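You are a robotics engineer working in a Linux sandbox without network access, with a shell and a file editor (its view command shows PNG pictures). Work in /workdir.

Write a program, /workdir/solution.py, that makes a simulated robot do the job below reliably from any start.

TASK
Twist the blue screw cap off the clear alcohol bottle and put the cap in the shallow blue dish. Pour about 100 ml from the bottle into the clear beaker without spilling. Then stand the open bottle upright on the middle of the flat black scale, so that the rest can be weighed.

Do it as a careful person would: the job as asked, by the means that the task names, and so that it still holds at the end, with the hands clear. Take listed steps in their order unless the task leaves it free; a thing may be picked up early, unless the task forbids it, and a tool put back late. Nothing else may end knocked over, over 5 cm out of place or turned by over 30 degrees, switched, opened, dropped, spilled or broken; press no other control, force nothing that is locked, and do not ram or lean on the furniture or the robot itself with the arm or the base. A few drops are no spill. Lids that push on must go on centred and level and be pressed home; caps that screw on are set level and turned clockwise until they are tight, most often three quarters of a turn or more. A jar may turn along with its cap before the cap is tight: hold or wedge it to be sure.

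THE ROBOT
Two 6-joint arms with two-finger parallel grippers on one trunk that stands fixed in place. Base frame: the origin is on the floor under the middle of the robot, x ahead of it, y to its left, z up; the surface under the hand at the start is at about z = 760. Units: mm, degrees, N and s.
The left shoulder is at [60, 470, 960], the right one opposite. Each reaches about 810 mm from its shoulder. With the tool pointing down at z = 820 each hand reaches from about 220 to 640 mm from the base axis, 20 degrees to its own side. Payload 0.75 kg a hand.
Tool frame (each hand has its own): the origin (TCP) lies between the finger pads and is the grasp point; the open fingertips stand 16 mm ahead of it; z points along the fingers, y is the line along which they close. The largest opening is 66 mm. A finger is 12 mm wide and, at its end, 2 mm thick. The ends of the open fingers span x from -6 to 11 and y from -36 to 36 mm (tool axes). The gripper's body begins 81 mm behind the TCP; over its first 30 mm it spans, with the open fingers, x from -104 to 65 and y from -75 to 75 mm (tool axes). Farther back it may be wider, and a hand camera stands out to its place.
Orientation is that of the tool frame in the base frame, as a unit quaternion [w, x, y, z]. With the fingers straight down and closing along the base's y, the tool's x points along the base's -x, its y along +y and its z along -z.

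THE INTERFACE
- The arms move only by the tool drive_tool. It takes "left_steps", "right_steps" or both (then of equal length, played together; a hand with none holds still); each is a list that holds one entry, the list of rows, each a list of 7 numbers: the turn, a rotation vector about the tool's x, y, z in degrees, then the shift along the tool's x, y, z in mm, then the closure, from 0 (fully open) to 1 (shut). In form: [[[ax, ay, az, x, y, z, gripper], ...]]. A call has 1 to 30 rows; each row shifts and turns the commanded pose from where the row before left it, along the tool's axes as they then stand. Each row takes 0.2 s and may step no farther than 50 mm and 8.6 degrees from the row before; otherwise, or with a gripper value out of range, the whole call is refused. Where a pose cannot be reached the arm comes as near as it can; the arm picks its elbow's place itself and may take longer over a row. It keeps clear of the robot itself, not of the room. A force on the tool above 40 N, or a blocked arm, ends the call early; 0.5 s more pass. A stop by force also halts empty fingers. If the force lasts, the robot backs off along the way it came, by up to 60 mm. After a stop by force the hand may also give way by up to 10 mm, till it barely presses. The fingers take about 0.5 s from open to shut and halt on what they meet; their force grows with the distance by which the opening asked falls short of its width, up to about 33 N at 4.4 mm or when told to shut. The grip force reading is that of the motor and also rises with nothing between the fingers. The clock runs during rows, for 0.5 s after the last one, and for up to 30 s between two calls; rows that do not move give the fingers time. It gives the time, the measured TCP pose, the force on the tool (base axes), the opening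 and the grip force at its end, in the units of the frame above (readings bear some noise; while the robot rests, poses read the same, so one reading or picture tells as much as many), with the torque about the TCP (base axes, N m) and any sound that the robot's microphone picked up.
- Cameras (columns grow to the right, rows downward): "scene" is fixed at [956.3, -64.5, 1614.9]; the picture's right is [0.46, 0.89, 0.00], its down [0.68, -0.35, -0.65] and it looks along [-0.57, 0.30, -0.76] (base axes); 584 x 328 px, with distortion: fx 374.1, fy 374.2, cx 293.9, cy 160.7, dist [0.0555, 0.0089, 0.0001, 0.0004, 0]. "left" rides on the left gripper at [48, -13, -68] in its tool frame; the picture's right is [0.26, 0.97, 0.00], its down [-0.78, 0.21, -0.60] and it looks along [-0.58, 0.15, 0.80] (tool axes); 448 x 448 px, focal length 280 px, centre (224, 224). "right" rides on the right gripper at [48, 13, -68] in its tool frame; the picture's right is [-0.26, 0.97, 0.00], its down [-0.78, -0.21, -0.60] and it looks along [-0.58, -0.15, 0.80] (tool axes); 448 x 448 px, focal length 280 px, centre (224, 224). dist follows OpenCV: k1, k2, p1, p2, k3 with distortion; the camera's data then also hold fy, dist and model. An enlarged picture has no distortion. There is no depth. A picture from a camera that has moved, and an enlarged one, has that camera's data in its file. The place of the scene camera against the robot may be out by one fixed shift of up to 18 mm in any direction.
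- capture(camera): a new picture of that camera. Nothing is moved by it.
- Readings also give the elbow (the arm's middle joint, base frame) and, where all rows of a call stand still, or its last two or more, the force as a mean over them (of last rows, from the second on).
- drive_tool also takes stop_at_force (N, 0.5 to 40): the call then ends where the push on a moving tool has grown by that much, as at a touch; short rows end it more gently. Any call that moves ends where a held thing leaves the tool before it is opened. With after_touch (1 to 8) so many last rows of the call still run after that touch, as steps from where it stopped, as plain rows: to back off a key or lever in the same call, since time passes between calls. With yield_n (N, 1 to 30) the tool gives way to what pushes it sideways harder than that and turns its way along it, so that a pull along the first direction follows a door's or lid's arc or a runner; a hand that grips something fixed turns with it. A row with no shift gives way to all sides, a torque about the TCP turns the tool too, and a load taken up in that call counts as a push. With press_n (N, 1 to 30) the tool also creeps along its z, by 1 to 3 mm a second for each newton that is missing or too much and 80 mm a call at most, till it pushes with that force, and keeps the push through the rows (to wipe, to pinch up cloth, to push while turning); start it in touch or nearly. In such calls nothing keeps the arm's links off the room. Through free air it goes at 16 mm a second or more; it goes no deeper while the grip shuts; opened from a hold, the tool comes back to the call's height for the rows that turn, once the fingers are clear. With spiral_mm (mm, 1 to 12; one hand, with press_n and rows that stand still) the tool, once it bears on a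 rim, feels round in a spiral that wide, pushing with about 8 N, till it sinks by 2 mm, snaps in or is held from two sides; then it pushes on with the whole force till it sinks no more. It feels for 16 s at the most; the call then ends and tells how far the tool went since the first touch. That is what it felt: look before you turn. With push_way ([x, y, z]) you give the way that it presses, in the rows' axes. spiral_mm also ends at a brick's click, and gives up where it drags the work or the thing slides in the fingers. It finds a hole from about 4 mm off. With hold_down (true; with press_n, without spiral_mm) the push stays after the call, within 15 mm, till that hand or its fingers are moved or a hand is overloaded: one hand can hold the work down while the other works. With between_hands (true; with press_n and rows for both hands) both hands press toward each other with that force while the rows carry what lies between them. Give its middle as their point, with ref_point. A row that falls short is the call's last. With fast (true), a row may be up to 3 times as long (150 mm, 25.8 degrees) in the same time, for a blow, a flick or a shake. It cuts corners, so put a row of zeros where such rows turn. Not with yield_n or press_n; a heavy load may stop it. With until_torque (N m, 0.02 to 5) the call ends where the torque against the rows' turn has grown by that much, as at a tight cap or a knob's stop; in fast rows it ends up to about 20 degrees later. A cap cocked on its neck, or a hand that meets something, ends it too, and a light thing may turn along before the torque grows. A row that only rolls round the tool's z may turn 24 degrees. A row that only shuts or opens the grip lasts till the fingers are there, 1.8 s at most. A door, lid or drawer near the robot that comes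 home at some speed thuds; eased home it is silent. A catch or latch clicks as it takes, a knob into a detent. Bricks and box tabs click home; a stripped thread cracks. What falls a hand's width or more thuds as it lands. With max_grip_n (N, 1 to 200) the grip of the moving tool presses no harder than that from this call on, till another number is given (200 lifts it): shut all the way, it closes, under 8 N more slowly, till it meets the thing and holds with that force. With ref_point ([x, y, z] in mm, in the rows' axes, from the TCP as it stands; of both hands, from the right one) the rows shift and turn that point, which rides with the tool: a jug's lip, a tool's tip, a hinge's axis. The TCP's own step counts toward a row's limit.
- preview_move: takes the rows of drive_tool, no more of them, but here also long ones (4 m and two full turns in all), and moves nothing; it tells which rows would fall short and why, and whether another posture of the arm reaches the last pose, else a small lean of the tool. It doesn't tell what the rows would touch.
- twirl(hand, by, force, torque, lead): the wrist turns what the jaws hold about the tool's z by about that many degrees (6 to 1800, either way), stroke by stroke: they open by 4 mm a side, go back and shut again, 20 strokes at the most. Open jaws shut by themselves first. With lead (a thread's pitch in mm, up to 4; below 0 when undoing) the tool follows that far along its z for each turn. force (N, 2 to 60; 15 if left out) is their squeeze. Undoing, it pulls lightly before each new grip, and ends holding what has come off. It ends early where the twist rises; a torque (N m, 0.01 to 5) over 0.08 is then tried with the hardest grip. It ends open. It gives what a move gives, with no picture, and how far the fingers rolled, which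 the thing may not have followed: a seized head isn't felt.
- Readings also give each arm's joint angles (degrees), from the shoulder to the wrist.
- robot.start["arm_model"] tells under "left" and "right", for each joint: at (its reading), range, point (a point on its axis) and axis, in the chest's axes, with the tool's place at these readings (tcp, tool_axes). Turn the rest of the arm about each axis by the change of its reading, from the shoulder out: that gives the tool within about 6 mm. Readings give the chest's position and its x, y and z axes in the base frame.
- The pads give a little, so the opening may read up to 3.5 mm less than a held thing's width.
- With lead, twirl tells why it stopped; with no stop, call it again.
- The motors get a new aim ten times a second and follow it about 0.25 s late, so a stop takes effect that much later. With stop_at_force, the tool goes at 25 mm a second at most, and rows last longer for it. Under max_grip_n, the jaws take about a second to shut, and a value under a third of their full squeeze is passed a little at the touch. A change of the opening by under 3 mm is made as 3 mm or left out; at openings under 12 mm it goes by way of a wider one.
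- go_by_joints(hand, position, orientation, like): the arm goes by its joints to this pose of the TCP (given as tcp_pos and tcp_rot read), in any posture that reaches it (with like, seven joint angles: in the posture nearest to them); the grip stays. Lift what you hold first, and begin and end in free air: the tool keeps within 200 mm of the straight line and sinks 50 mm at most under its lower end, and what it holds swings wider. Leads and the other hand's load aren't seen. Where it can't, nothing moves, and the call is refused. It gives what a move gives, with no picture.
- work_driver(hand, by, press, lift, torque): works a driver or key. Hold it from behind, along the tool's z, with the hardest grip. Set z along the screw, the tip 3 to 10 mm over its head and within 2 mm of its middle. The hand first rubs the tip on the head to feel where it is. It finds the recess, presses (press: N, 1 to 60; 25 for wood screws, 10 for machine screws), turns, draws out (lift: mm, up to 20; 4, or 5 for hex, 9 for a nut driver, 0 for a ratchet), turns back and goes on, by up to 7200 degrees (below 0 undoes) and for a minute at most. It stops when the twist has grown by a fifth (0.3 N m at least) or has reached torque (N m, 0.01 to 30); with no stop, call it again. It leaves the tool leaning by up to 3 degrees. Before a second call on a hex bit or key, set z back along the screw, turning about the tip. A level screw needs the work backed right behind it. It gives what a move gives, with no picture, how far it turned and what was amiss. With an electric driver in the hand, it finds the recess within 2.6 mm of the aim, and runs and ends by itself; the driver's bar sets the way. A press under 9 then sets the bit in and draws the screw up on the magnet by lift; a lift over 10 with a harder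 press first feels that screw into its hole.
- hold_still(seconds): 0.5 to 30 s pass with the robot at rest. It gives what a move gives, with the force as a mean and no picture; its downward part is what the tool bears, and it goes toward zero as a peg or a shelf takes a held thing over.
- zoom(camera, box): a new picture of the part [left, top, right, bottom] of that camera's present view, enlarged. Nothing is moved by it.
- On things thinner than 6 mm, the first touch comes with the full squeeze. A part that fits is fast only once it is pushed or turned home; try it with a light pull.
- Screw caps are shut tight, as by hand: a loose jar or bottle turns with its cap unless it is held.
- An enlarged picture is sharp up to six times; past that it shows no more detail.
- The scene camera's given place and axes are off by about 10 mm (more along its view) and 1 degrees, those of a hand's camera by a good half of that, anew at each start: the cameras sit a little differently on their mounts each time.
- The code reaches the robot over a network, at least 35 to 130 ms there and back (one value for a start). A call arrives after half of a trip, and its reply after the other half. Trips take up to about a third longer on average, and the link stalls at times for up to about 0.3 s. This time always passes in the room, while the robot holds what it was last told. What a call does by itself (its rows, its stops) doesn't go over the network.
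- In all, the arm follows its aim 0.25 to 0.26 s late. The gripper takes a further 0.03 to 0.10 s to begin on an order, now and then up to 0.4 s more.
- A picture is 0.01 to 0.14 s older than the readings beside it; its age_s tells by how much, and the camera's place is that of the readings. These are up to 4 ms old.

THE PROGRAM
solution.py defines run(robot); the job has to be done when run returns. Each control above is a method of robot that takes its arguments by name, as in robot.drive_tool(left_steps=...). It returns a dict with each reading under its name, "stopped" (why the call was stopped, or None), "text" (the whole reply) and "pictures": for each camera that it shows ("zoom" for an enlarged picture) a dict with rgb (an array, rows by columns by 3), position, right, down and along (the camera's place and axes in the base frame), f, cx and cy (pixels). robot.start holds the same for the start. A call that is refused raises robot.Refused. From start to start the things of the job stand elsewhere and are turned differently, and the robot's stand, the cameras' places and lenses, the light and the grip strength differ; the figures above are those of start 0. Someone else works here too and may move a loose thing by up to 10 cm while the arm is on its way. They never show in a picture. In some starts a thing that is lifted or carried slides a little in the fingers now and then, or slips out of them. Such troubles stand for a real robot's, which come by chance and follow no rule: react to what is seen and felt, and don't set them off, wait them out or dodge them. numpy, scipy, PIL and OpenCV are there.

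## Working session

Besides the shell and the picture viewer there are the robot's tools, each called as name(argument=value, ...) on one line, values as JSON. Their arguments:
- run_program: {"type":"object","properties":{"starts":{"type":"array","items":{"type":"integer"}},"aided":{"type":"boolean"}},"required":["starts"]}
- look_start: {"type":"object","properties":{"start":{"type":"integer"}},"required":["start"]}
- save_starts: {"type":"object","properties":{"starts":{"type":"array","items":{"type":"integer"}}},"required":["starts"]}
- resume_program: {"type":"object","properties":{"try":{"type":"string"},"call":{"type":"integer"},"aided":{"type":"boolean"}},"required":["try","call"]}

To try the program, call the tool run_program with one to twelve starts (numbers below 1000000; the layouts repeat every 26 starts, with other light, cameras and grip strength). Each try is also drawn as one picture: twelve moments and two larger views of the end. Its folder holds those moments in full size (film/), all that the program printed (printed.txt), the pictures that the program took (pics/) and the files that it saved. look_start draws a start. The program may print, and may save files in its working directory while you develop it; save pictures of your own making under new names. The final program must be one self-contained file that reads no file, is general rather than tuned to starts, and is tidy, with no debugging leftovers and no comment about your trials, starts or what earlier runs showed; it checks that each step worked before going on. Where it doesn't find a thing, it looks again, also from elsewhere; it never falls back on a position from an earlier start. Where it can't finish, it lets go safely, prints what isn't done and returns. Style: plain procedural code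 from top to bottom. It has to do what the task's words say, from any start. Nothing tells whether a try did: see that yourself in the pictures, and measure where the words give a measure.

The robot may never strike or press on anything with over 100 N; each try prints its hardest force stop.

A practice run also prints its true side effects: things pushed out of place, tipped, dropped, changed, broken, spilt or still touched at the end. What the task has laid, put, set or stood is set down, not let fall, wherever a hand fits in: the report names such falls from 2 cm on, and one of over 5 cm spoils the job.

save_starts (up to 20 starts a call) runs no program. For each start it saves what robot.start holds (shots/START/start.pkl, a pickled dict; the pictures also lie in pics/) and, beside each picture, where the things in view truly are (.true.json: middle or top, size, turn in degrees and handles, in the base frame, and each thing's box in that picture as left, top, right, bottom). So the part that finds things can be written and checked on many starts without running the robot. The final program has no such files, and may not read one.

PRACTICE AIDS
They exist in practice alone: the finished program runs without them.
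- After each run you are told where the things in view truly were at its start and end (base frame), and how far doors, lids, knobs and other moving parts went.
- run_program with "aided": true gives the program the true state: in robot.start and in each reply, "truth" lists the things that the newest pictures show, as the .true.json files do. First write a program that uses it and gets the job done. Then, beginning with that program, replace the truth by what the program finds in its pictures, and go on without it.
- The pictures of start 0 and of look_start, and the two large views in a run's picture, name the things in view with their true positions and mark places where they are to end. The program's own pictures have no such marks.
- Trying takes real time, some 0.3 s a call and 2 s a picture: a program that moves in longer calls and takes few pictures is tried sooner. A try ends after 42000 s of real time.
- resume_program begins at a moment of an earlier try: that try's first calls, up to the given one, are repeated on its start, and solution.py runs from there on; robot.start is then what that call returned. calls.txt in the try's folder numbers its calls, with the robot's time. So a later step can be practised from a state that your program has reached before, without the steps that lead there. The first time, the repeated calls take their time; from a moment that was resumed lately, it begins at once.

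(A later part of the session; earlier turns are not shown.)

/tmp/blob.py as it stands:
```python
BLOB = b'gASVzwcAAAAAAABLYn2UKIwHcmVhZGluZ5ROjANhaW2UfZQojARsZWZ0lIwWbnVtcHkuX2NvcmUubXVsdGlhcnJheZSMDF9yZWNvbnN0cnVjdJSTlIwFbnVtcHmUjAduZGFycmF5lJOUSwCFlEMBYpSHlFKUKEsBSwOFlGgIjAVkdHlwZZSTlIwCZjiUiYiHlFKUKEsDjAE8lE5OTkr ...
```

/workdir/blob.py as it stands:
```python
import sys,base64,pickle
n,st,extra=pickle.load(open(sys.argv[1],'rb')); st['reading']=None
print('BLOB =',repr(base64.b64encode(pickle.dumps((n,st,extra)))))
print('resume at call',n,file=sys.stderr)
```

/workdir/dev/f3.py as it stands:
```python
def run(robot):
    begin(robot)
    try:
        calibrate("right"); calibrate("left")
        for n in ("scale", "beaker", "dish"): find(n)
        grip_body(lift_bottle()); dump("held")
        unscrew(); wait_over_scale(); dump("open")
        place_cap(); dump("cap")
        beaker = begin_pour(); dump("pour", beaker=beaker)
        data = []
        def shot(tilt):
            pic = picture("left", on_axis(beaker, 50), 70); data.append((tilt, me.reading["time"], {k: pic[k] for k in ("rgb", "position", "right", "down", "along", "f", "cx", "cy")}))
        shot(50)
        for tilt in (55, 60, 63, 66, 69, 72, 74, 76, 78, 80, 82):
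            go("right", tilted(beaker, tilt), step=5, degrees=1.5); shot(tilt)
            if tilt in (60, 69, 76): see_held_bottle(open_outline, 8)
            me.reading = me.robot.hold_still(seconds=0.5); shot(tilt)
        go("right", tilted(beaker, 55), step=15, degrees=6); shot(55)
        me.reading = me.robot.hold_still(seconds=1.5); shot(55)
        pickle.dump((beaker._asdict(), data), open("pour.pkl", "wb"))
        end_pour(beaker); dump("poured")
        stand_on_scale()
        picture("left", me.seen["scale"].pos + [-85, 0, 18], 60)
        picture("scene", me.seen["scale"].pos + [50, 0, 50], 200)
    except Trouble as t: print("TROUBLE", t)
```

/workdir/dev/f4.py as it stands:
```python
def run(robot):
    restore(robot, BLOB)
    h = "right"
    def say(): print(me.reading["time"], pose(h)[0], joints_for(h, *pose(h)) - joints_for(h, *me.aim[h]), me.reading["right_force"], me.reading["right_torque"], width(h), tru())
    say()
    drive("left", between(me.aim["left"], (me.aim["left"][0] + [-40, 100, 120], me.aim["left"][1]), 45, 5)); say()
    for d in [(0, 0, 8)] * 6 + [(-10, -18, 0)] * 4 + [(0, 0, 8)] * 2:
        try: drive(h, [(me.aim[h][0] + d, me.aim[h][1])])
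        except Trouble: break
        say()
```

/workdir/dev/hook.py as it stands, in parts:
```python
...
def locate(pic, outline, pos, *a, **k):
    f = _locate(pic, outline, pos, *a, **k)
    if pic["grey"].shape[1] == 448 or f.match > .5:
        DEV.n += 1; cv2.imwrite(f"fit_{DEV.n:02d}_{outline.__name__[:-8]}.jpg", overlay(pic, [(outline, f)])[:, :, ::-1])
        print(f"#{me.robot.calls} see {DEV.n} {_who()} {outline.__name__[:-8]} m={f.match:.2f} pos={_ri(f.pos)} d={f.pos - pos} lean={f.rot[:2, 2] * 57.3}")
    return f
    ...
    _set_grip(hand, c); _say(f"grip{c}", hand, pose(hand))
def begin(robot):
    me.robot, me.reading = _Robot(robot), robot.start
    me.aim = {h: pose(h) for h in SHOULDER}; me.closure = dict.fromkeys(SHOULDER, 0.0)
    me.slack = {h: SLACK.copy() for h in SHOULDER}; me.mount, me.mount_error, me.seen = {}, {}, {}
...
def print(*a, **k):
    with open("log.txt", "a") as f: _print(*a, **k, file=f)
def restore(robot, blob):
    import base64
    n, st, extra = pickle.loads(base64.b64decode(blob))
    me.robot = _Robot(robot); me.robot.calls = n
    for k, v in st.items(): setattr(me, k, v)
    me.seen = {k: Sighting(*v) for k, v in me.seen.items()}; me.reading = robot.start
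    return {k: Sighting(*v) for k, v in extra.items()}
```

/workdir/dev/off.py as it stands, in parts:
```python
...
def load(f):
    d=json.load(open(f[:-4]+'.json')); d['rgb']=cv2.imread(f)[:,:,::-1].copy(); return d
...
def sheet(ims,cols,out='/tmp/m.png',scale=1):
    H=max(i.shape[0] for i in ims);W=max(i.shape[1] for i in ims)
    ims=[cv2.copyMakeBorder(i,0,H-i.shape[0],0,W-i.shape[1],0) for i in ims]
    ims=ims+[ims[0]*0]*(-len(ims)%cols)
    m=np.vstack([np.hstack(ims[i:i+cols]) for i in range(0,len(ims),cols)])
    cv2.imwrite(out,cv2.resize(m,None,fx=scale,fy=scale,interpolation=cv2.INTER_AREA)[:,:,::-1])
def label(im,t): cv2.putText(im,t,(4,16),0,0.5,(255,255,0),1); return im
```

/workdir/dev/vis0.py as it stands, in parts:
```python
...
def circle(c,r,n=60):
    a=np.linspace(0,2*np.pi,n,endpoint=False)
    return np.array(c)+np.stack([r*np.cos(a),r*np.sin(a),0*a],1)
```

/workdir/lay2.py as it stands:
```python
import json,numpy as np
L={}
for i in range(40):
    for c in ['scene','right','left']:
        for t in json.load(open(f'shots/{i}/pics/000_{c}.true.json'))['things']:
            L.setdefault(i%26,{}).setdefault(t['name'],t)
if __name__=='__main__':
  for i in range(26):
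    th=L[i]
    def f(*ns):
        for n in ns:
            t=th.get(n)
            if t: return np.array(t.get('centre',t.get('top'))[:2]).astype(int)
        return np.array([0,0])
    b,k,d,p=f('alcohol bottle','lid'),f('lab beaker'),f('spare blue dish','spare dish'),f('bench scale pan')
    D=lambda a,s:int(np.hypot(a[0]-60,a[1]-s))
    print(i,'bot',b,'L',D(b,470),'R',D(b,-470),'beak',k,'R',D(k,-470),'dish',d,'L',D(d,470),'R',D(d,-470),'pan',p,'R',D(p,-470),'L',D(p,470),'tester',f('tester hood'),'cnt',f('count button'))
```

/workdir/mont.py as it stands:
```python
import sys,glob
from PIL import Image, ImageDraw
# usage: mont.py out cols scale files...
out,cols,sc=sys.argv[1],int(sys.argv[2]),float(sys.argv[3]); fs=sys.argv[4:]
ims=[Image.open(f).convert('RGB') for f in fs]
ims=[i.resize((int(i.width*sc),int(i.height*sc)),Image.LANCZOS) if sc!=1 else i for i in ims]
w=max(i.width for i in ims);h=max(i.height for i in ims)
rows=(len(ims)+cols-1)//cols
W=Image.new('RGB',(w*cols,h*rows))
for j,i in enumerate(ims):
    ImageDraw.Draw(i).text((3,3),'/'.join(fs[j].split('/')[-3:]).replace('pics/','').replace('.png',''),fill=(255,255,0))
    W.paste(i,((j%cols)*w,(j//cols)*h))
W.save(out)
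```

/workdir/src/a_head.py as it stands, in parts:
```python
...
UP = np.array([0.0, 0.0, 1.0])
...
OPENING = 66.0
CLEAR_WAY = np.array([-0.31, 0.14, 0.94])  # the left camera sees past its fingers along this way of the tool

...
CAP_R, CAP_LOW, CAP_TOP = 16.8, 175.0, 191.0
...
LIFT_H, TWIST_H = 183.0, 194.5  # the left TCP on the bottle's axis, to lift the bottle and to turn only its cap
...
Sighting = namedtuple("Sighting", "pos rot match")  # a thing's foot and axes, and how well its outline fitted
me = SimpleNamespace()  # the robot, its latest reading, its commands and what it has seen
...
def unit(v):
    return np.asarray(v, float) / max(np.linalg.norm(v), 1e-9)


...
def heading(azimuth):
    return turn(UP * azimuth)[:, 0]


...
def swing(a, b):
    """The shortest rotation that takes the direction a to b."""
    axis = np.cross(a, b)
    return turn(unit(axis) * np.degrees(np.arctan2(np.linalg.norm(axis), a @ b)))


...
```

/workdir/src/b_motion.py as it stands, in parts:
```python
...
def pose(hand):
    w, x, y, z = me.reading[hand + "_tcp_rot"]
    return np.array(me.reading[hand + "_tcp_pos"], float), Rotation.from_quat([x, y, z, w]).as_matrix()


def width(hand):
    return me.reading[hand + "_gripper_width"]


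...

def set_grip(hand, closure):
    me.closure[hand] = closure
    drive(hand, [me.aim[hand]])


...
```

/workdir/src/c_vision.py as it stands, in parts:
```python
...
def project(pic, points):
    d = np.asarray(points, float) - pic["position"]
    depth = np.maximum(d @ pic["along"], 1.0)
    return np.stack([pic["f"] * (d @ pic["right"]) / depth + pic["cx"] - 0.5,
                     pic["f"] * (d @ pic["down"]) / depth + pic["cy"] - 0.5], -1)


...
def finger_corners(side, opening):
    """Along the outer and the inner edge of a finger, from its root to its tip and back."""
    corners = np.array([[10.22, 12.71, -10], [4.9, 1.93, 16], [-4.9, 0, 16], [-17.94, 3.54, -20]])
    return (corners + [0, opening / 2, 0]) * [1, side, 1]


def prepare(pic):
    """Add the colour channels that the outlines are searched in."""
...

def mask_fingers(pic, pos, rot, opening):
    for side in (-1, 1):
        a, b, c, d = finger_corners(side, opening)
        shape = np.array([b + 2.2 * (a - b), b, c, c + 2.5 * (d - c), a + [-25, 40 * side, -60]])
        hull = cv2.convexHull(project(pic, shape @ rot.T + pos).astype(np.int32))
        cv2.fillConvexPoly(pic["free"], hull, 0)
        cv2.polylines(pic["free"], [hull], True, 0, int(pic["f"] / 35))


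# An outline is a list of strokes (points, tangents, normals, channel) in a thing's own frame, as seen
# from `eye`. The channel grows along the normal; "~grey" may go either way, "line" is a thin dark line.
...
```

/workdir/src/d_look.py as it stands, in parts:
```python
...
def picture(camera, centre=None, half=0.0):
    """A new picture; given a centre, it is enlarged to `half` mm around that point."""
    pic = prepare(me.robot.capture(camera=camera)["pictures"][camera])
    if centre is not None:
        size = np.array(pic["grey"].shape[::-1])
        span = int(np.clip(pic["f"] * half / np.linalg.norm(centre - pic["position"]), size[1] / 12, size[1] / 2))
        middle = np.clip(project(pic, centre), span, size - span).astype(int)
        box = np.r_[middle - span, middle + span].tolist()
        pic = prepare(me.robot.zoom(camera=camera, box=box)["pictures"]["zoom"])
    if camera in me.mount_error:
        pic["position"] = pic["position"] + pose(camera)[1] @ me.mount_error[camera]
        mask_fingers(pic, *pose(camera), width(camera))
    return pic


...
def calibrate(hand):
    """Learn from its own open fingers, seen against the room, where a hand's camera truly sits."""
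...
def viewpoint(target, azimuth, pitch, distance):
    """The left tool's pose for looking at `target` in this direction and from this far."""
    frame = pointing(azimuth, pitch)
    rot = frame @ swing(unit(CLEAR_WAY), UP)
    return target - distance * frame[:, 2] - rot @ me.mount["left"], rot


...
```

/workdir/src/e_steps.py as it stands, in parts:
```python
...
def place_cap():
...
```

```bash
cd /workdir && sed -n '20,200p' runs/028_start9/log.txt | cut -c1-150 | sed 's/go go/go/; s/set_grip//'
```

```text
#62 jump jump t=29 l [ 438  240 1042] miss=[  3  -2 -16] 2.4 F=[15 -8  5] w=66.0 alco[535 191 854]/1 lid[535 190 944]/1
#64 see 15 find bottle m=0.93 pos=[531 185 766] d=[17.  -2.3  5.6] lean=[0.9 1.3]
#65 go t=32 l [528 195 999] miss=[0 0 1] 0.1 F=[-16   9  -6] w=66.0 alco[535 191 854]/1 lid[535 190 944]/1
#66 see 16 grip_cap cap m=1.00 pos=[532 184 764] d=[ 0.9 -1.2 -1.5] lean=[0.9 1.3]
#67 go t=33 l [532 189 964] miss=[-1 -1 -5] 0.4 F=[-10   6  -6] w=66.0 alco[535 191 854]/1 lid[535 190 944]/1
#68 go t=35 l [533 190 968] miss=[ 1 -1 -1] 0.2 F=[ 1 -2 -1] w=66.0 alco[535 191 854]/1 lid[535 190 944]/1
#69 see 17 grip_cap cap m=1.00 pos=[533 184 763] d=[ 0.7  0.4 -0.7] lean=[0.9 1.3]
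#70 go t=36 l [535 189 946] miss=[-1  1  0] 0.1 F=[-9  4 -4] w=66.0 alco[535 191 854]/1 lid[535 190 944]/1
#71 go t=38 l [535 189 943] miss=[ 0  0 -3] 0.6 F=[-9  5 -6] w=66.0 alco[535 191 854]/1 lid[535 190 944]/1
#72 go t=39 l [536 188 946] miss=[0 0 0] 0.1 F=[-1  0 -1] w=66.0 alco[535 191 854]/1 lid[535 190 944]/1
#73 see 18 grip_cap cap m=0.99 pos=[533 185 763] d=[ 0.4  0.7 -0.3] lean=[0.9 1.3]
#74 go t=41 l [537 188 948] miss=[ 1 -1  2] 0.4 F=[-1  1 -2] w=66.0 alco[535 191 854]/1 lid[535 190 944]/1
#75 go t=43 l [537 189 947] miss=[1 0 1] 0.2 F=[ 8 -4  3] w=66.0 alco[535 191 854]/1 lid[535 190 944]/1
#76 go t=44 l [538 189 947] miss=[1 0 1] 0.3 F=[ 3 -3  1] w=66.0 alco[535 191 854]/1 lid[535 190 944]/1
#77 grip1  t=45 l [537 189 947] miss=[0 0 0] 0.0 F=[ 8 -5  4] w=32.2 alco[535 191 854]/1 lid[535 190 944]/1
#78 go t=47 l [537 189 974] miss=[ 0  0 -4] 0.2 F=[ -7   4 -11] w=32.2 alco[535 191 880]/1 lid[536 190 970]/1
#79 go t=53 l [ 305   53 1028] miss=[ 0 -2  3] 0.8 F=[ 4 -6 -3] w=32.2 alco[306  55 933]/1 lid[ 306   55 1023]/1
#80 jump jump t=55 r [ 225 -119 1009] miss=[0 0 0] 0.3 F=[ 2 -1  9] w=66.0 alco[306  55 933]/1 lid[ 306   55 1023]/1
#81 go t=57 r [ 256  -52 1005] miss=[ 0  0 -1] 0.4 F=[-3  1 -4] w=66.0 alco[306  55 933]/1 lid[ 306   55 1023]/1
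#82 see 19 grip_body bottle m=0.60 pos=[316  48 829] d=[ 10.6  -4.9 -15.5] lean=[-2.3  2. ]
#83 go t=59 r [284  -4 988] miss=[1 0 2] 0.6 F=[-1  0 -1] w=66.0 alco[306  56 933]/1 lid[ 305   55 1023]/1
#84 see 20 grip_body bottle m=0.67 pos=[316  50 830] d=[-0.   1.1  1.4] lean=[-1.9  2.3]
#85 go t=61 r [305  42 983] miss=[0 0 0] 0.1 F=[2 1 1] w=66.0 alco[306  56 933]/1 lid[ 305   55 1023]/1
#86 see 21 grip_body bottle m=0.67 pos=[318  49 832] d=[ 2.  -0.2  1.7] lean=[-2.   2.6]
#87 go t=63 r [318  64 978] miss=[ 1 -1 -3] 0.6 F=[ 0  1 -1] w=66.0 alco[306  56 933]/1 lid[ 305   55 1023]/1
#88 go t=65 r [317  66 981] miss=[0 0 0] 0.2 F=[ 1  0 -1] w=66.0 alco[306  56 933]/1 lid[ 305   55 1023]/1
#89 see 22 grip_body bottle m=0.64 pos=[318  49 833] d=[ 0.  -0.2  1. ] lean=[-1.9  2.8]
#90 go t=66 r [317  66 978] miss=[0 0 1] 0.5 F=[ 1  4 -4] w=66.0 alco[306  56 933]/1 lid[ 305   55 1023]/1
#91 go t=69 r [318  64 937] miss=[-1  1 -3] 0.6 F=[ 2  0 -1] w=66.0 alco[306  56 933]/1 lid[ 305   55 1023]/1
#92 go t=70 r [318  64 938] miss=[-1  1 -2] 0.2 F=[-1  1  0] w=66.0 alco[306  56 933]/1 lid[ 305   55 1023]/1
#93 grip1  t=72 r [317  65 938] miss=[0 0 0] 0.0 F=[-2 -1  0] w=60.0 alco[307  55 933]/1 lid[ 305   55 1023]/1
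#94 grip0  t=73 l [ 305   54 1029] miss=[0 0 0] 0.0 F=[-3  4 -7] w=66.0 alco[307  55 933]/1 lid[ 306   55 1022]/1
STATE held 94
#95 go t=75 l [ 279  108 1121] miss=[-1  1  4] 0.7 F=[ 4 -4  5] w=66.0 alco[307  55 932]/1 lid[ 306   55 1022]/1
#97 see 23 see_held_bottle bottle m=0.67 pos=[301  49 845] d=[-7.9  1.   0.5] lean=[0.7 1.6]
#98 go t=78 l [ 304   55 1087] miss=[ 0  0 -2] 0.4 F=[ 2 -3  1] w=66.0 alco[307  55 932]/1 lid[ 306   55 1021]/1
#99 see 24 grip_cap cap m=0.97 pos=[302  48 842] d=[ 1.3 -0.3 -2.5] lean=[0.7 1.6]
#100 go t=80 l [ 305   54 1054] miss=[ 0  0 -5] 0.9 F=[ 3 -6  2] w=66.0 alco[307  54 931]/1 lid[ 307   55 1021]/1
#101 go t=81 l [ 304   54 1059] miss=[0 0 0] 0.2 F=[-2  5 -5] w=66.0 alco[308  54 931]/1 lid[ 307   55 1021]/1
#102 see 25 grip_cap cap m=0.93 pos=[303  48 841] d=[ 0.9 -0.3 -1.2] lean=[0.7 1.6]
#103 go t=83 l [ 306   52 1034] miss=[ 0 -1 -1] 0.1 F=[  8 -13   5] w=66.0 alco[308  54 931]/1 lid[ 307   55 1021]/1
#104 go t=84 l [ 306   54 1036] miss=[0 1 1] 0.3 F=[-6  9 -9] w=66.0 alco[308  54 931]/1 lid[ 307   55 1020]/1
#105 go t=85 l [ 306   53 1036] miss=[0 0 1] 0.2 F=[ 4 -6  2] w=66.0 alco[308  54 931]/1 lid[ 307   55 1020]/1
#106 see 26 grip_cap cap m=0.87 pos=[304  48 840] d=[ 0.5  0.4 -0.4] lean=[0.7 1.6]
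#107 go t=87 l [ 306   53 1036] miss=[ 0 -1  1] 0.4 F=[ 3 -8  3] w=66.0 alco[308  54 931]/1 lid[ 307   55 1020]/1
#108 go t=88 l [ 306   54 1035] miss=[0 0 0] 0.2 F=[  6 -11   6] w=66.0 alco[308  54 931]/1 lid[ 307   55 1020]/1
#109 grip1  t=90 l [ 306   54 1034] miss=[0 0 0] 0.0 F=[ 11 -16   9] w=32.5 alco[308  54 930]/1 lid[ 307   55 1019]/1
#110 grip0.25  t=91 l [ 305   55 1034] miss=[0 0 0] 0.0 F=[-5 10 -7] w=49.5 alco[308  54 930]/1 lid[ 307   55 1019]/1
#112 grip1  t=94 l [ 306   54 1035] miss=[0 0 0] 0.0 F=[ 1 -2  0] w=32.2 alco[308  54 930]/1 lid[ 306   54 1019]/1
#114 grip0.25  t=99 l [ 305   53 1037] miss=[0 0 0] 0.0 F=[ 2 -5  3] w=49.2 alco[308  53 929]/1 lid[ 307   54 1021]/1
#116 grip1  t=104 l [ 306   54 1035] miss=[0 0 0] 0.0 F=[ 3 -4  2] w=32.5 alco[308  53 929]/1 lid[ 307   54 1021]/1
#118 go t=109 l [ 305   57 1055] miss=[-1  1  0] 0.2 F=[-8 11 -8] w=32.5 alco[309  53 929]/1 lid[ 307   54 1041]/0
#119 go t=110 l [ 307   58 1078] miss=[ 1  1 -1] 0.4 F=[-4  6 -6] w=32.5 alco[309  53 929]/1 lid[ 309   55 1065]/0
#120 go t=114 r [444 -64 917] miss=[3 0 3] 0.7 F=[ 1 -2 -1] w=60.0 alco[430 -72 913]/3 lid[ 309   55 1065]/1
STATE open 120
#121 jump jump t=115 l [ 475  126 1047] miss=[  0  -1 -11] 1.5 F=[ 9 -5  8] w=32.5 alco[430 -72 913]/3 lid[ 478  121 1034]/16
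#123 see 27 find dish m=0.61 pos=[599  15 766] d=[-0.3 -0.7  0.6] lean=[1.7 1.4]
#125 see 28 find dish m=0.61 pos=[323 -53 787] d=[-46.9 -53.   26.9] lean=[-4.8  4. ]
#127 see 29 find dish m=0.96 pos=[585  26 773] d=[14.5 26.4 12.7] lean=[0.2 0.3]
#133 see 30 find dish m=0.61 pos=[328 -42 795] d=[-41.8 157.8  35.1] lean=[-4.8  2.6]
#136 jump jump t=119 l [ 462  126 1035] miss=[  4  -1 -23] 2.9 F=[ 19 -12   6] w=32.5 alco[430 -72 913]/3 lid[ 465  122 1022]/15
#138 see 31 find dish m=0.53 pos=[599  16 765] d=[15.9  4.5  4.8] lean=[1.9 0.5]
#139 jump jump t=120 l [ 246   67 1042] miss=[  2  -2 -16] 2.4 F=[  8 -14   4] w=32.5 alco[430 -71 913]/3 lid[ 247   63 1028]/15
#141 see 32 find dish m=0.21 pos=[ 330 -123  792] d=[ 22.5 -34.9  32. ] lean=[13.3  0. ]
#142 jump jump t=122 l [ 281  141 1045] miss=[  0  -3 -12] 2.2 F=[  8 -11   5] w=32.5 alco[430 -71 913]/3 lid[ 283  138 1032]/15
#144 see 33 find dish m=0.42 pos=[389 -13 785] d=[ 18.9 -12.8  24.7] lean=[ 0.6 -0.3]
#145 jump jump t=124 l [ 446  119 1050] miss=[-2  0 -7] 0.9 F=[-15  11  -8] w=32.2 alco[430 -71 913]/3 lid[ 449  114 1037]/17
#147 see 34 find dish m=0.57 pos=[594  16 774] d=[24.3 15.9 14. ] lean=[1.7 4.4]
#148 jump jump t=126 l [ 246  314 1054] miss=[ 1 -1 -4] 1.1 F=[ 6 -4  6] w=32.2 alco[430 -71 913]/3 lid[ 250  312 1040]/16
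#150 see 35 find dish m=0.44 pos=[398 323 836] d=[ 27.6 123.4  75.9] lean=[15.3 -9.8]
#151 jump jump t=128 l [ 417  284 1052] miss=[-5  0 -5] 1.3 F=[-10   3  -4] w=32.2 alco[430 -71 914]/3 lid[ 421  281 1040]/16
#153 see 36 find dish m=0.27 pos=[559 219 818] d=[-11.3  18.8  58.5] lean=[11.5  5.1]
#154 jump jump t=130 l [ 303  -42 1049] miss=[ 0  1 -8] 0.9 F=[-12  22 -11] w=32.2 alco[430 -71 914]/3 lid[ 305  -48 1035]/16
#156 see 37 find dish m=0.23 pos=[ 267 -208  806] d=[-103.    -7.8   45.5] lean=[19.  -9.6]
#157 jump jump t=132 l [ 418    6 1040] miss=[  2  -3 -28] 3.0 F=[ 17 -20   7] w=32.2 alco[430 -71 914]/3 lid[ 421    0 1027]/24
#159 see 38 find dish m=0.39 pos=[ 455 -236  778] d=[-114.6  -35.6   17.6] lean=[ 1.4 -0.9]
TROUBLE the dish is not to be seen
```

```bash
cd /workdir && R=runs/028_start9; python3 mont.py /tmp/m.png 3 1 $R/fit_27_dish.jpg $R/fit_31_dish.jpg $R/fit_34_dish.jpg $R/fit_23_bottle.jpg $R/fit_26_cap.jpg $R/fit_22_bottle.jpg
```

```text
(no output)
```

View /tmp/m.png

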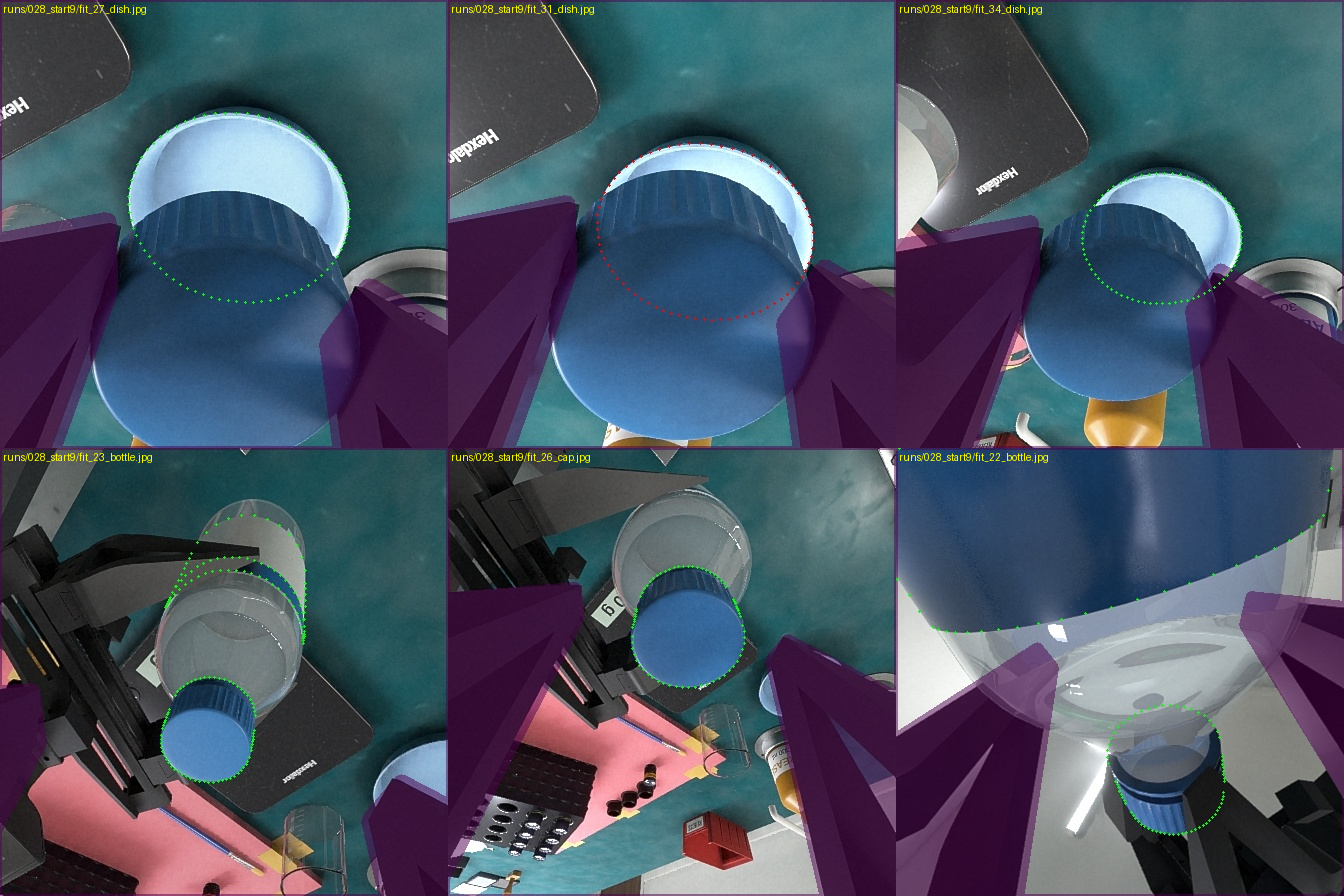

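```bash
cd /workdir && python3 - <<'E'
p='src/a_head.py'; s=open(p).read()
s=s.replace('CLEAR_WAY = np.array([-0.31, 0.14, 0.94])  # the left camera sees past its fingers along this way of the tool',
 'PAST_FINGERS, PAST_CAP = [-0.31, 0.14, 0.94], [-0.15, 0.13, 0.98]  # clear lines of sight of the left camera, tool axes')
open(p,'w').write(s)
p='src/c_vision.py'; s=open(p).read()
old=s[s.index('def mask_fingers'):s.index('# An outline is')]
new='''def mask(pic, corners):
    """Leave out the part of the picture that a convex body covers."""
    hull = cv2.convexHull(project(pic, corners).astype(np.int32))
    cv2.fillConvexPoly(pic["free"], hull, 0)
    cv2.polylines(pic["free"], [hull], True, 0, int(pic["f"] / 35))


def mask_hand(pic, hand):
    pos, rot = pose(hand)
    for side in (-1, 1):
        a, b, c, d = finger_corners(side, width(hand))
        mask(pic, np.array([b + 2.2 * (a - b), b, c, c + 2.5 * (d - c), a + [-25, 40 * side, -60]]) @ rot.T + pos)
    if hand == "left" and me.closure[hand] == 1:
        cap = [CAP_R * heading(a) + UP * (TWIST_H - h) for a in range(0, 360, 20) for h in (CAP_LOW - 2, CAP_TOP)]
        mask(pic, np.array(cap) @ rot.T + pos)


'''
s=s.replace(old,new); open(p,'w').write(s)
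p='src/d_look.py'; s=open(p).read()
s=s.replace("mask_fingers(pic, *pose(camera), width(camera))","mask_hand(pic, camera)")
s=s.replace("swing(unit(CLEAR_WAY), UP)",'swing(unit(PAST_CAP if me.closure["left"] == 1 else PAST_FINGERS), UP)')
open(p,'w').write(s)
s=open('dev/f3.py').read()
s=s.replace("    begin(robot)\n","    restore(robot, BLOB)\n")
a=s.index('        calibrate("right")'); b=s.index('        place_cap()')
open('dev/f5.py','w').write(s[:a]+s[b:])
E
python3 blob.py runs/028_start9/state_open.pkl > /tmp/blob.py; sh mk2.sh dev/hook.py /tmp/blob.py dev/f5.py
```

```text
resume at call 120
```

resume_program(try="028_start9", call=120, aided=true)

```text
start 9: the program ran to its end; ended at 220 s after 136 calls; force stops 0; side effects: none; picture: runs/029_start9/film.png
truly, at the start (base frame, mm): alcohol bottle middle [535.0, 191.0, 854.0], turned -16.0 degrees; spare dish top [604.0, 20.0, 764.0], turned -90.0 degrees; lab beaker middle [584.0, -118.0, 807.0], turned -90.0 degrees; bench scale pan top [427.0, -70.0, 778.0], turned -90.0 degrees; lid middle [535.0, 190.0, 944.0], turned -16.0 degrees; count button middle [253.0, 148.0, 810.0], slid to -0.0 (shut 0.0, open 6.0); zero button middle [253.0, 108.0, 808.0], slid to -0.0 (shut 0.0, open 4.0); test button middle [430.0, 285.0, 828.0], slid to -0.0 (shut 0.0, open 4.0); bench scale tare button middle [323.0, -125.0, 779.0], slid to -0.0 (shut 0.0, open 2.0); bench scale middle [409.0, -70.0, 769.0], turned -90.0 degrees; tester hood middle [536.0, 340.0, 862.0], turned to -0.0 degrees (shut 0.0, open 100.0); tester power switch middle [430.0, 400.0, 825.0], turned to 0.0 degrees (shut 0.0, open 24.0); lens cleaning brush middle [500.0, -225.0, 776.0], turned 2.0 degrees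; alcohol pump middle [704.0, 80.0, 918.0], slid to -0.0 (shut 0.0, open 13.0); greased lens barrel middle [442.0, -420.0, 872.0], turned -136.0 degrees; spare blue dish middle [604.0, 20.0, 772.0], turned -90.0 degrees
truly, at the end (base frame, mm): alcohol bottle middle [430.0, -69.0, 872.0], turned -54.0 degrees; spare dish top [604.0, 20.0, 764.0], turned -90.0 degrees; lab beaker middle [584.0, -118.0, 807.0], turned -90.0 degrees; bench scale pan top [427.0, -70.0, 778.0], turned -90.0 degrees; zero button middle [253.0, 108.0, 808.0], slid to -0.0 (shut 0.0, open 4.0); count button middle [253.0, 148.0, 810.0], slid to -0.0 (shut 0.0, open 6.0); bench scale tare button middle [323.0, -125.0, 779.0], slid to -0.0 (shut 0.0, open 2.0); bench scale middle [409.0, -70.0, 769.0], turned -90.0 degrees; test button middle [430.0, 285.0, 828.0], slid to -0.0 (shut 0.0, open 4.0); lens cleaning brush middle [500.0, -225.0, 776.0], turned 2.0 degrees; greased lens barrel middle [442.0, -420.0, 872.0], turned -136.0 degrees; greased lens barrel middle [487.0, -410.0, 872.0], turned 154.0 degrees; grease pump middle [701.0, -80.0, 938.0], slid to -0.0 (shut 0.0, open 13.0); tester hood middle [536.0, 340.0, 862.0], turned to -0.0 degrees (shut 0.0, open 100.0); lid middle [599.0, 6.0, 772.0], turned 66.0 degrees; spare blue dish middle [604.0, 20.0, 772.0], turned -90.0 degrees
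truly, parts that move: count button slides from 0 (shut) to 6 (open) mm: -0 at the start, -0 to -0 on the way, -0 at the end; zero button slides from 0 (shut) to 4 (open) mm: -0 at the start, -0 to -0 on the way, -0 at the end; test button slides from 0 (shut) to 4 (open) mm: -0 at the start, -0 to -0 on the way, -0 at the end; bench scale tare button slides from 0 (shut) to 2 (open) mm: -0 at the start, -0 to -0 on the way, -0 at the end; tester hood turns from 0 (shut) to 100 (open) degrees: -0 at the start, -0 to -0 on the way, -0 at the end; tester power switch turns from 0 (shut) to 24 (open) degrees: 0 at the start, 0 to 0 on the way, 0 at the end; alcohol pump slides from 0 (shut) to 13 (open) mm: -0 at the start, -0 to -0 on the way, -0 at the end; grease pump slides from 0 (shut) to 13 (open) mm: -0 at the start, -0 to -0 on the way, -0 at the end
```

```bash
cd /workdir && cat runs/029_start9/log.txt | cut -c1-150 | sed 's/go go/go/; s/set_grip//; s/ lid.*//' | awk 'NR<=200'
```

```text
#121 jump jump t=115 l [ 484  120 1044] miss=[  2  -2 -24] 2.9 F=[ 16 -12   5] w=32.5 alco[430 -72 913]/3
#123 see 1 find dish m=1.00 pos=[599  15 767] d=[-0.4 -0.9  1.4] lean=[1.6 1.6]
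#124 go t=118 l [530  68 928] miss=[-1  0  0] 0.2 F=[ 8 -6  1] w=32.5 alco[430 -72 913]/3
#125 see 2 place_cap dish m=1.00 pos=[601  19 767] d=[ 2.   3.5 -0.7] lean=[1.7 1.9]
#126 go t=120 l [561  44 858] miss=[-1  0 -1] 0.1 F=[-5  4  0] w=32.5 alco[430 -71 913]/3
#127 see 3 place_cap dish m=1.00 pos=[604  19 764] d=[ 3.   0.3 -2.5] lean=[1.6 1.8]
#128 go t=122 l [578  29 816] miss=[-1 -1 -1] 0.6 F=[ 3 -2 -2] w=32.5 alco[430 -71 913]/3
#129 see 4 place_cap dish m=0.86 pos=[605  20 764] d=[0.9 1.3 0.1] lean=[1.5 1.8]
#130 go t=124 l [590  23 795] miss=[0 1 0] 0.1 F=[-9  8  1] w=32.2 alco[430 -71 913]/3
#131 grip0.25  t=126 l [590  22 796] miss=[0 0 0] 0.0 F=[-9  6  2] w=49.2 alco[430 -71 913]/3
#132 go t=129 l [ 514   91 1036] miss=[ 0 -1  3] 0.4 F=[-1  1 -1] w=49.2 alco[430 -71 914]/3
#133 grip0  t=130 l [ 514   91 1036] miss=[0 0 0] 0.0 F=[-10   8  -6] w=66.0 alco[430 -71 914]/3
STATE cap 133
#134 jump jump t=132 l [ 465   16 1059] miss=[  2   2 -10] 1.2 F=[-19  18 -10] w=66.0 alco[430 -71 914]/3
#136 see 5 find rim m=0.90 pos=[ 584 -132  761] d=[-0.7 -0.6  1.2] lean=[-0.4  3.6]
#137 go t=135 l [498  12 940] miss=[ 1  1 -3] 0.4 F=[-3  1 -1] w=66.0 alco[430 -71 914]/3
#139 see 6 begin_pour rim m=0.53 pos=[ 586 -125  769] d=[1.8 7.1 7.8] lean=[0.6 2.8]
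#140 go t=139 r [470 -83 908] miss=[0 0 3] 0.7 F=[3 0 0] w=60.0 alco[444 -84 908]/44
#142 see 7 see_held_bottle open m=0.65 pos=[380 -72 855] d=[ 1.5 12.7  3.9] lean=[41. -4.]
#143 go t=142 r [ 521 -108  885] miss=[0 0 1] 0.5 F=[9 5 0] w=60.0 alco[ 495 -108  885]/43
#145 see 8 see_held_bottle open m=0.57 pos=[ 431 -100  830] d=[-1.5 -4.9 -0.3] lean=[40.1 -3. ]
#146 go t=144 r [ 519 -105  879] miss=[0 1 0] 0.3 F=[7 5 0] w=60.0 alco[ 491 -105  880]/49
#148 see 9 see_held_bottle open m=0.53 pos=[423 -98 831] d=[ 0.4 -5.9 -0.8] lean=[43.5 -4.3]
STATE pour 148
#151 go t=147 r [ 512 -101  874] miss=[-2  1  0] 0.3 F=[ 2  0 -1] w=60.0 alco[ 484 -101  875]/55
#157 go t=151 r [ 511 -102  866] miss=[-1  0 -1] 0.3 F=[ 9  4 -1] w=60.0 alco[ 481 -101  868]/60
#161 see 10 see_held_bottle open m=0.57 pos=[402 -89 834] d=[-3.2  1.1  0.7] lean=[49.5 -7. ]
#165 go t=154 r [ 511 -104  862] miss=[-1 -1 -1] 0.5 F=[ 1  1 -1] w=60.0 alco[ 481 -103  865]/63
#171 go t=158 r [ 510 -102  860] miss=[0 1 1] 0.4 F=[1 0 0] w=60.0 alco[ 480 -102  863]/66
#177 go t=161 r [ 510 -103  854] miss=[0 0 0] 0.1 F=[10  5  0] w=60.0 alco[ 478 -102  858]/69
#181 see 11 see_held_bottle open m=0.54 pos=[393 -92 837] d=[-1.9 -4.7 -1.1] lean=[53.1 -7.1]
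#185 go t=165 r [ 510 -100  852] miss=[ 0  0 -1] 0.3 F=[10  4  0] w=60.0 alco[ 478 -100  857]/72
#191 go t=168 r [ 510 -101  854] miss=[ 0 -1 -1] 0.4 F=[ 6  3 -1] w=60.0 alco[ 478 -101  859]/74
#197 go t=171 r [ 508 -101  857] miss=[-1 -1 -1] 0.3 F=[ 2  0 -1] w=60.0 alco[ 476 -101  863]/76
#201 see 12 see_held_bottle open m=0.55 pos=[387 -83 855] d=[-2.   4.1  2. ] lean=[55.  -9.6]
#205 go t=175 r [ 510 -102  861] miss=[0 0 0] 0.3 F=[1 2 0] w=60.0 alco[ 478 -103  866]/78
#211 go t=178 r [ 512 -102  866] miss=[2 1 2] 0.4 F=[10  5  0] w=60.0 alco[ 480 -103  871]/79
#217 go t=181 r [ 510 -103  866] miss=[-1 -1 -1] 0.4 F=[ 3  2 -1] w=60.0 alco[ 477 -104  872]/82
#223 go t=185 r [ 519 -103  874] miss=[-2  0  0] 0.3 F=[-4 -3  0] w=60.0 alco[ 490 -103  876]/53
#229 go t=192 r [463 -91 935] miss=[ 1 -1  2] 0.2 F=[-2  1  0] w=60.0 alco[446 -96 933]/17
#230 go t=194 r [446 -74 917] miss=[2 0 3] 0.7 F=[ 3  2 -4] w=60.0 alco[433 -81 912]/8
STATE poured 230
#231 go t=196 l [ 498   12 1030] miss=[ 0  1 -2] 0.4 F=[ 0  3 -2] w=66.0 alco[433 -81 912]/8
#232 jump jump t=197 l [ 320   69 1040] miss=[  4  -3 -18] 1.8 F=[ 11 -13   3] w=66.0 alco[433 -81 912]/8
#234 see 13 find scale m=0.73 pos=[404 -77 768] d=[ 0.5 -2.1  3.9] lean=[1.9 6. ]
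#236 see 14 see_held_bottle open m=0.57 pos=[438 -73 826] d=[12.6 -0.1  2. ] lean=[-4.3 -3.4]
#237 go t=201 r [442 -53 912] miss=[-2  1 -2] 0.4 F=[-6 -4 -7] w=60.0 alco[429 -62 908]/4
#238 go t=203 r [445 -53 914] miss=[0 0 0] 0.1 F=[ 0  1 -6] w=60.0 alco[432 -62 910]/4
#240 see 15 see_held_bottle open m=0.59 pos=[425 -69 824] d=[ 0.9  1.6 -1.9] lean=[2.1 5.2]
#241 go t=205 r [443 -57 891] miss=[ 1 -1  0] 0.1 F=[-1  0 -6] w=60.0 alco[430 -66 888]/4
#243 see 16 see_held_bottle open m=0.57 pos=[424 -75 801] d=[-0.6 -0.9  0.5] lean=[2.2 5.6]
#244 go t=206 r [443 -57 882] miss=[ 1 -1  1] 0.1 F=[ 1  2 -6] w=60.0 alco[430 -66 879]/5
#246 see 17 see_held_bottle open m=0.59 pos=[424 -75 792] d=[-0.2  0.5 -0.1] lean=[2. 6.]
#247 go t=208 r [443 -57 877] miss=[1 0 2] 0.5 F=[ 6  5 -8] w=60.0 alco[430 -66 874]/4
#248 go t=210 r [443 -57 877] miss=[1 0 6] 1.3 F=[ 2  1 -6] w=60.0 alco[430 -66 873]/3
#249 go t=212 r [443 -57 877] miss=[ 1  1 10] 1.4 F=[-2 -3  0] w=60.0 alco[430 -66 873]/3
#250 grip0  t=213 r [443 -57 878] miss=[0 0 0] 0.0 F=[-1 -2  4] w=66.0 alco[430 -69 872]/0
#251 go t=216 r [446 -49 946] miss=[1 1 9] 1.3 F=[-1  2 -2] w=66.0 alco[430 -69 872]/0
#252 go t=219 r [ 359 -134 1082] miss=[-1 -2 15] 2.3 F=[-1 -2  0] w=66.0 alco[430 -69 872]/0
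```

View /workdir/runs/029_start9/film.png

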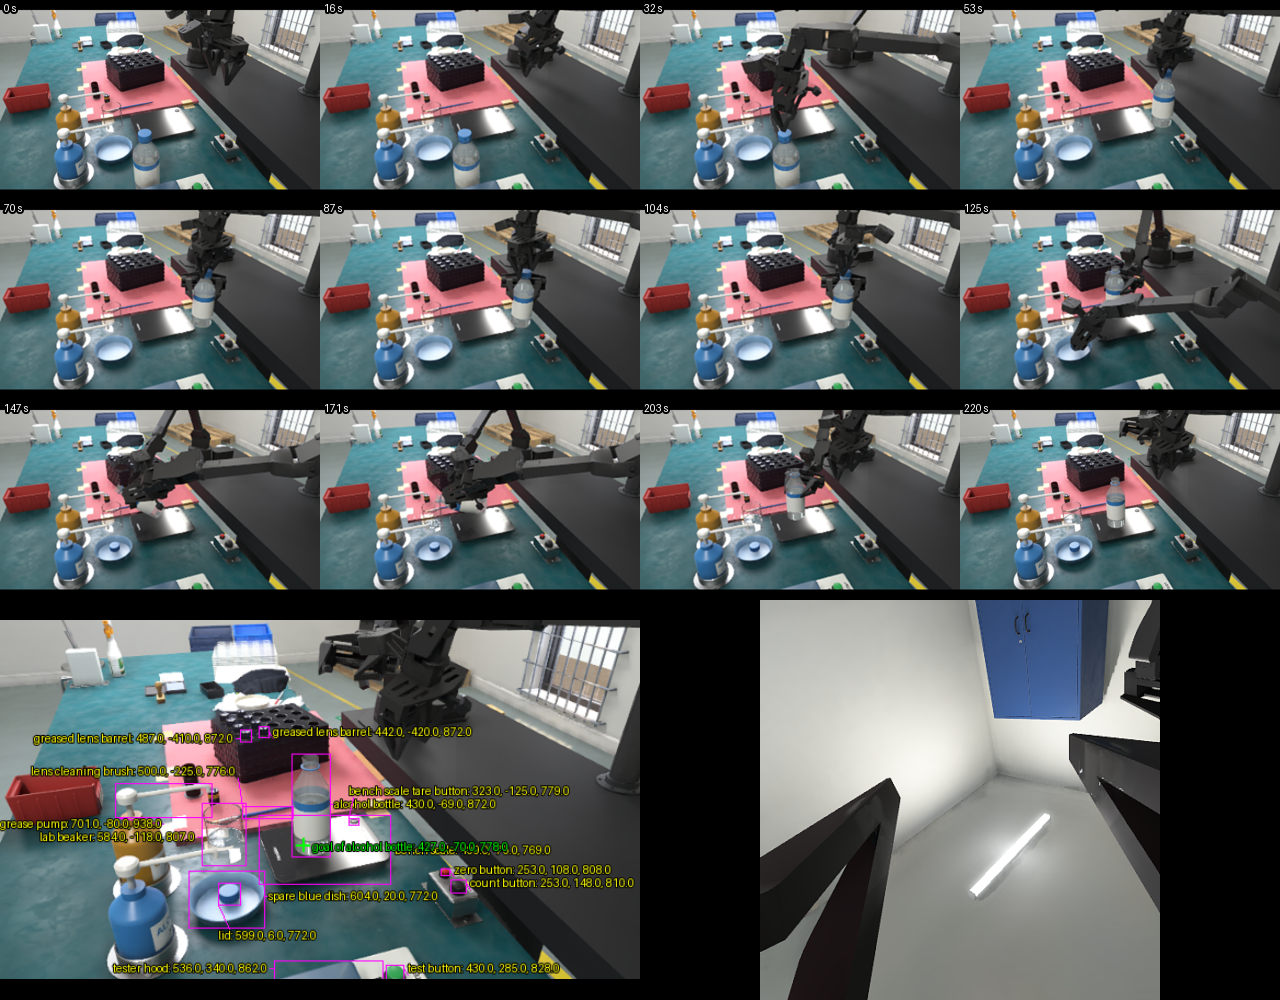

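```bash
cd /workdir && python3 - <<'E'
exec(open('/workdir/dev/off.py').read())
import pickle
b,data=pickle.load(open('runs/029_start9/pour.pkl','rb'))
print(len(data),[ (d[0],round(d[1])) for d in data])
ims=[label(np.ascontiguousarray(data[i][2]['rgb'][::-1,::-1]),f"{i} tilt {data[i][0]} t={data[i][1]:.1f}") for i in (0,6,8,10,12,14,16,18,20,21,22,24)]
sheet(ims,4,scale=0.85)
E
ls runs/029_start9/pics | tail -4
```

```text
25 [(50, 144), (55, 147), (55, 148), (60, 151), (60, 152), (63, 154), (63, 156), (66, 158), (66, 159), (69, 161), (69, 163), (72, 165), (72, 166), (74, 168), (74, 170), (76, 171), (76, 173), (78, 175), (78, 176), (80, 178), (80, 180), (82, 181), (82, 183), (55, 185), (55, 188)]
287_scene.json
287_scene.png
288_zoom.json
288_zoom.png
```

View /tmp/m.png

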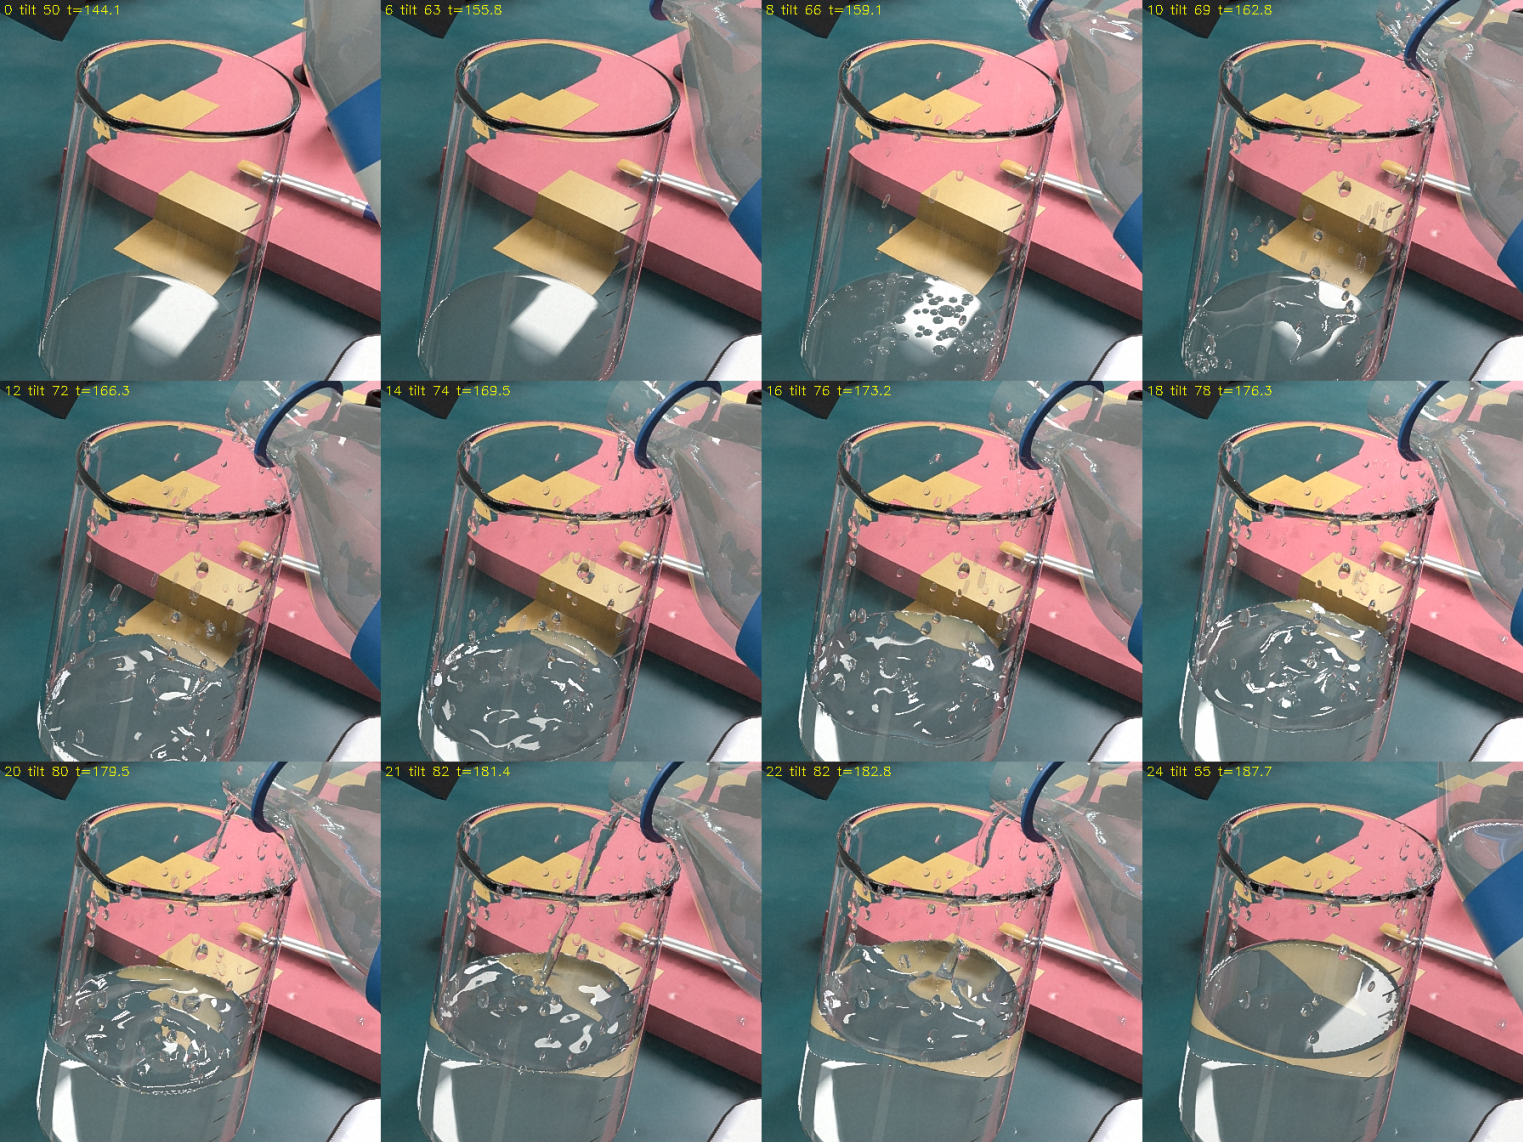

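```bash
cd /workdir && ls runs/029_start9/pics | tail -8; python3 - <<'E'
exec(open('/workdir/dev/off.py').read())
import pickle
b,data=pickle.load(open('runs/029_start9/pour.pkl','rb'))
pic=prepare(data[24][2]); beaker=Sighting(**b)
f=locate(pic,rim_outline,beaker.pos,beaker.rot,10,7,2); print(f.pos,f.rot[:,2],f.match,beaker.pos)
im=cv2.resize(pic['rgb'],None,fx=2,fy=2,interpolation=cv2.INTER_CUBIC)
for h,c in ((94,(0,255,0)),(0,(255,0,0)),(20,(255,255,0)),(40,(0,255,255)),(60,(255,0,255))):
    for a in range(0,360,6):
        u,v=project(pic,f.pos+f.rot@(33.5*heading(a)+UP*h)); cv2.circle(im,(int(2*u+1),int(2*v+1)),1,c,-1)
z=cv2.imread(sorted(glob.glob('runs/029_start9/pics/*zoom.png'))[-2])[:,:,::-1]
sheet([np.ascontiguousarray(im[::-1,::-1]),z],2)
E
```

```text
285_left.json
285_left.png
286_zoom.json
286_zoom.png
287_scene.json
287_scene.png
288_zoom.json
288_zoom.png
[ 587.5 -129.   767.8] [0.  0.1 1. ] 0.5 [ 585.7 -124.9  769.2]
```

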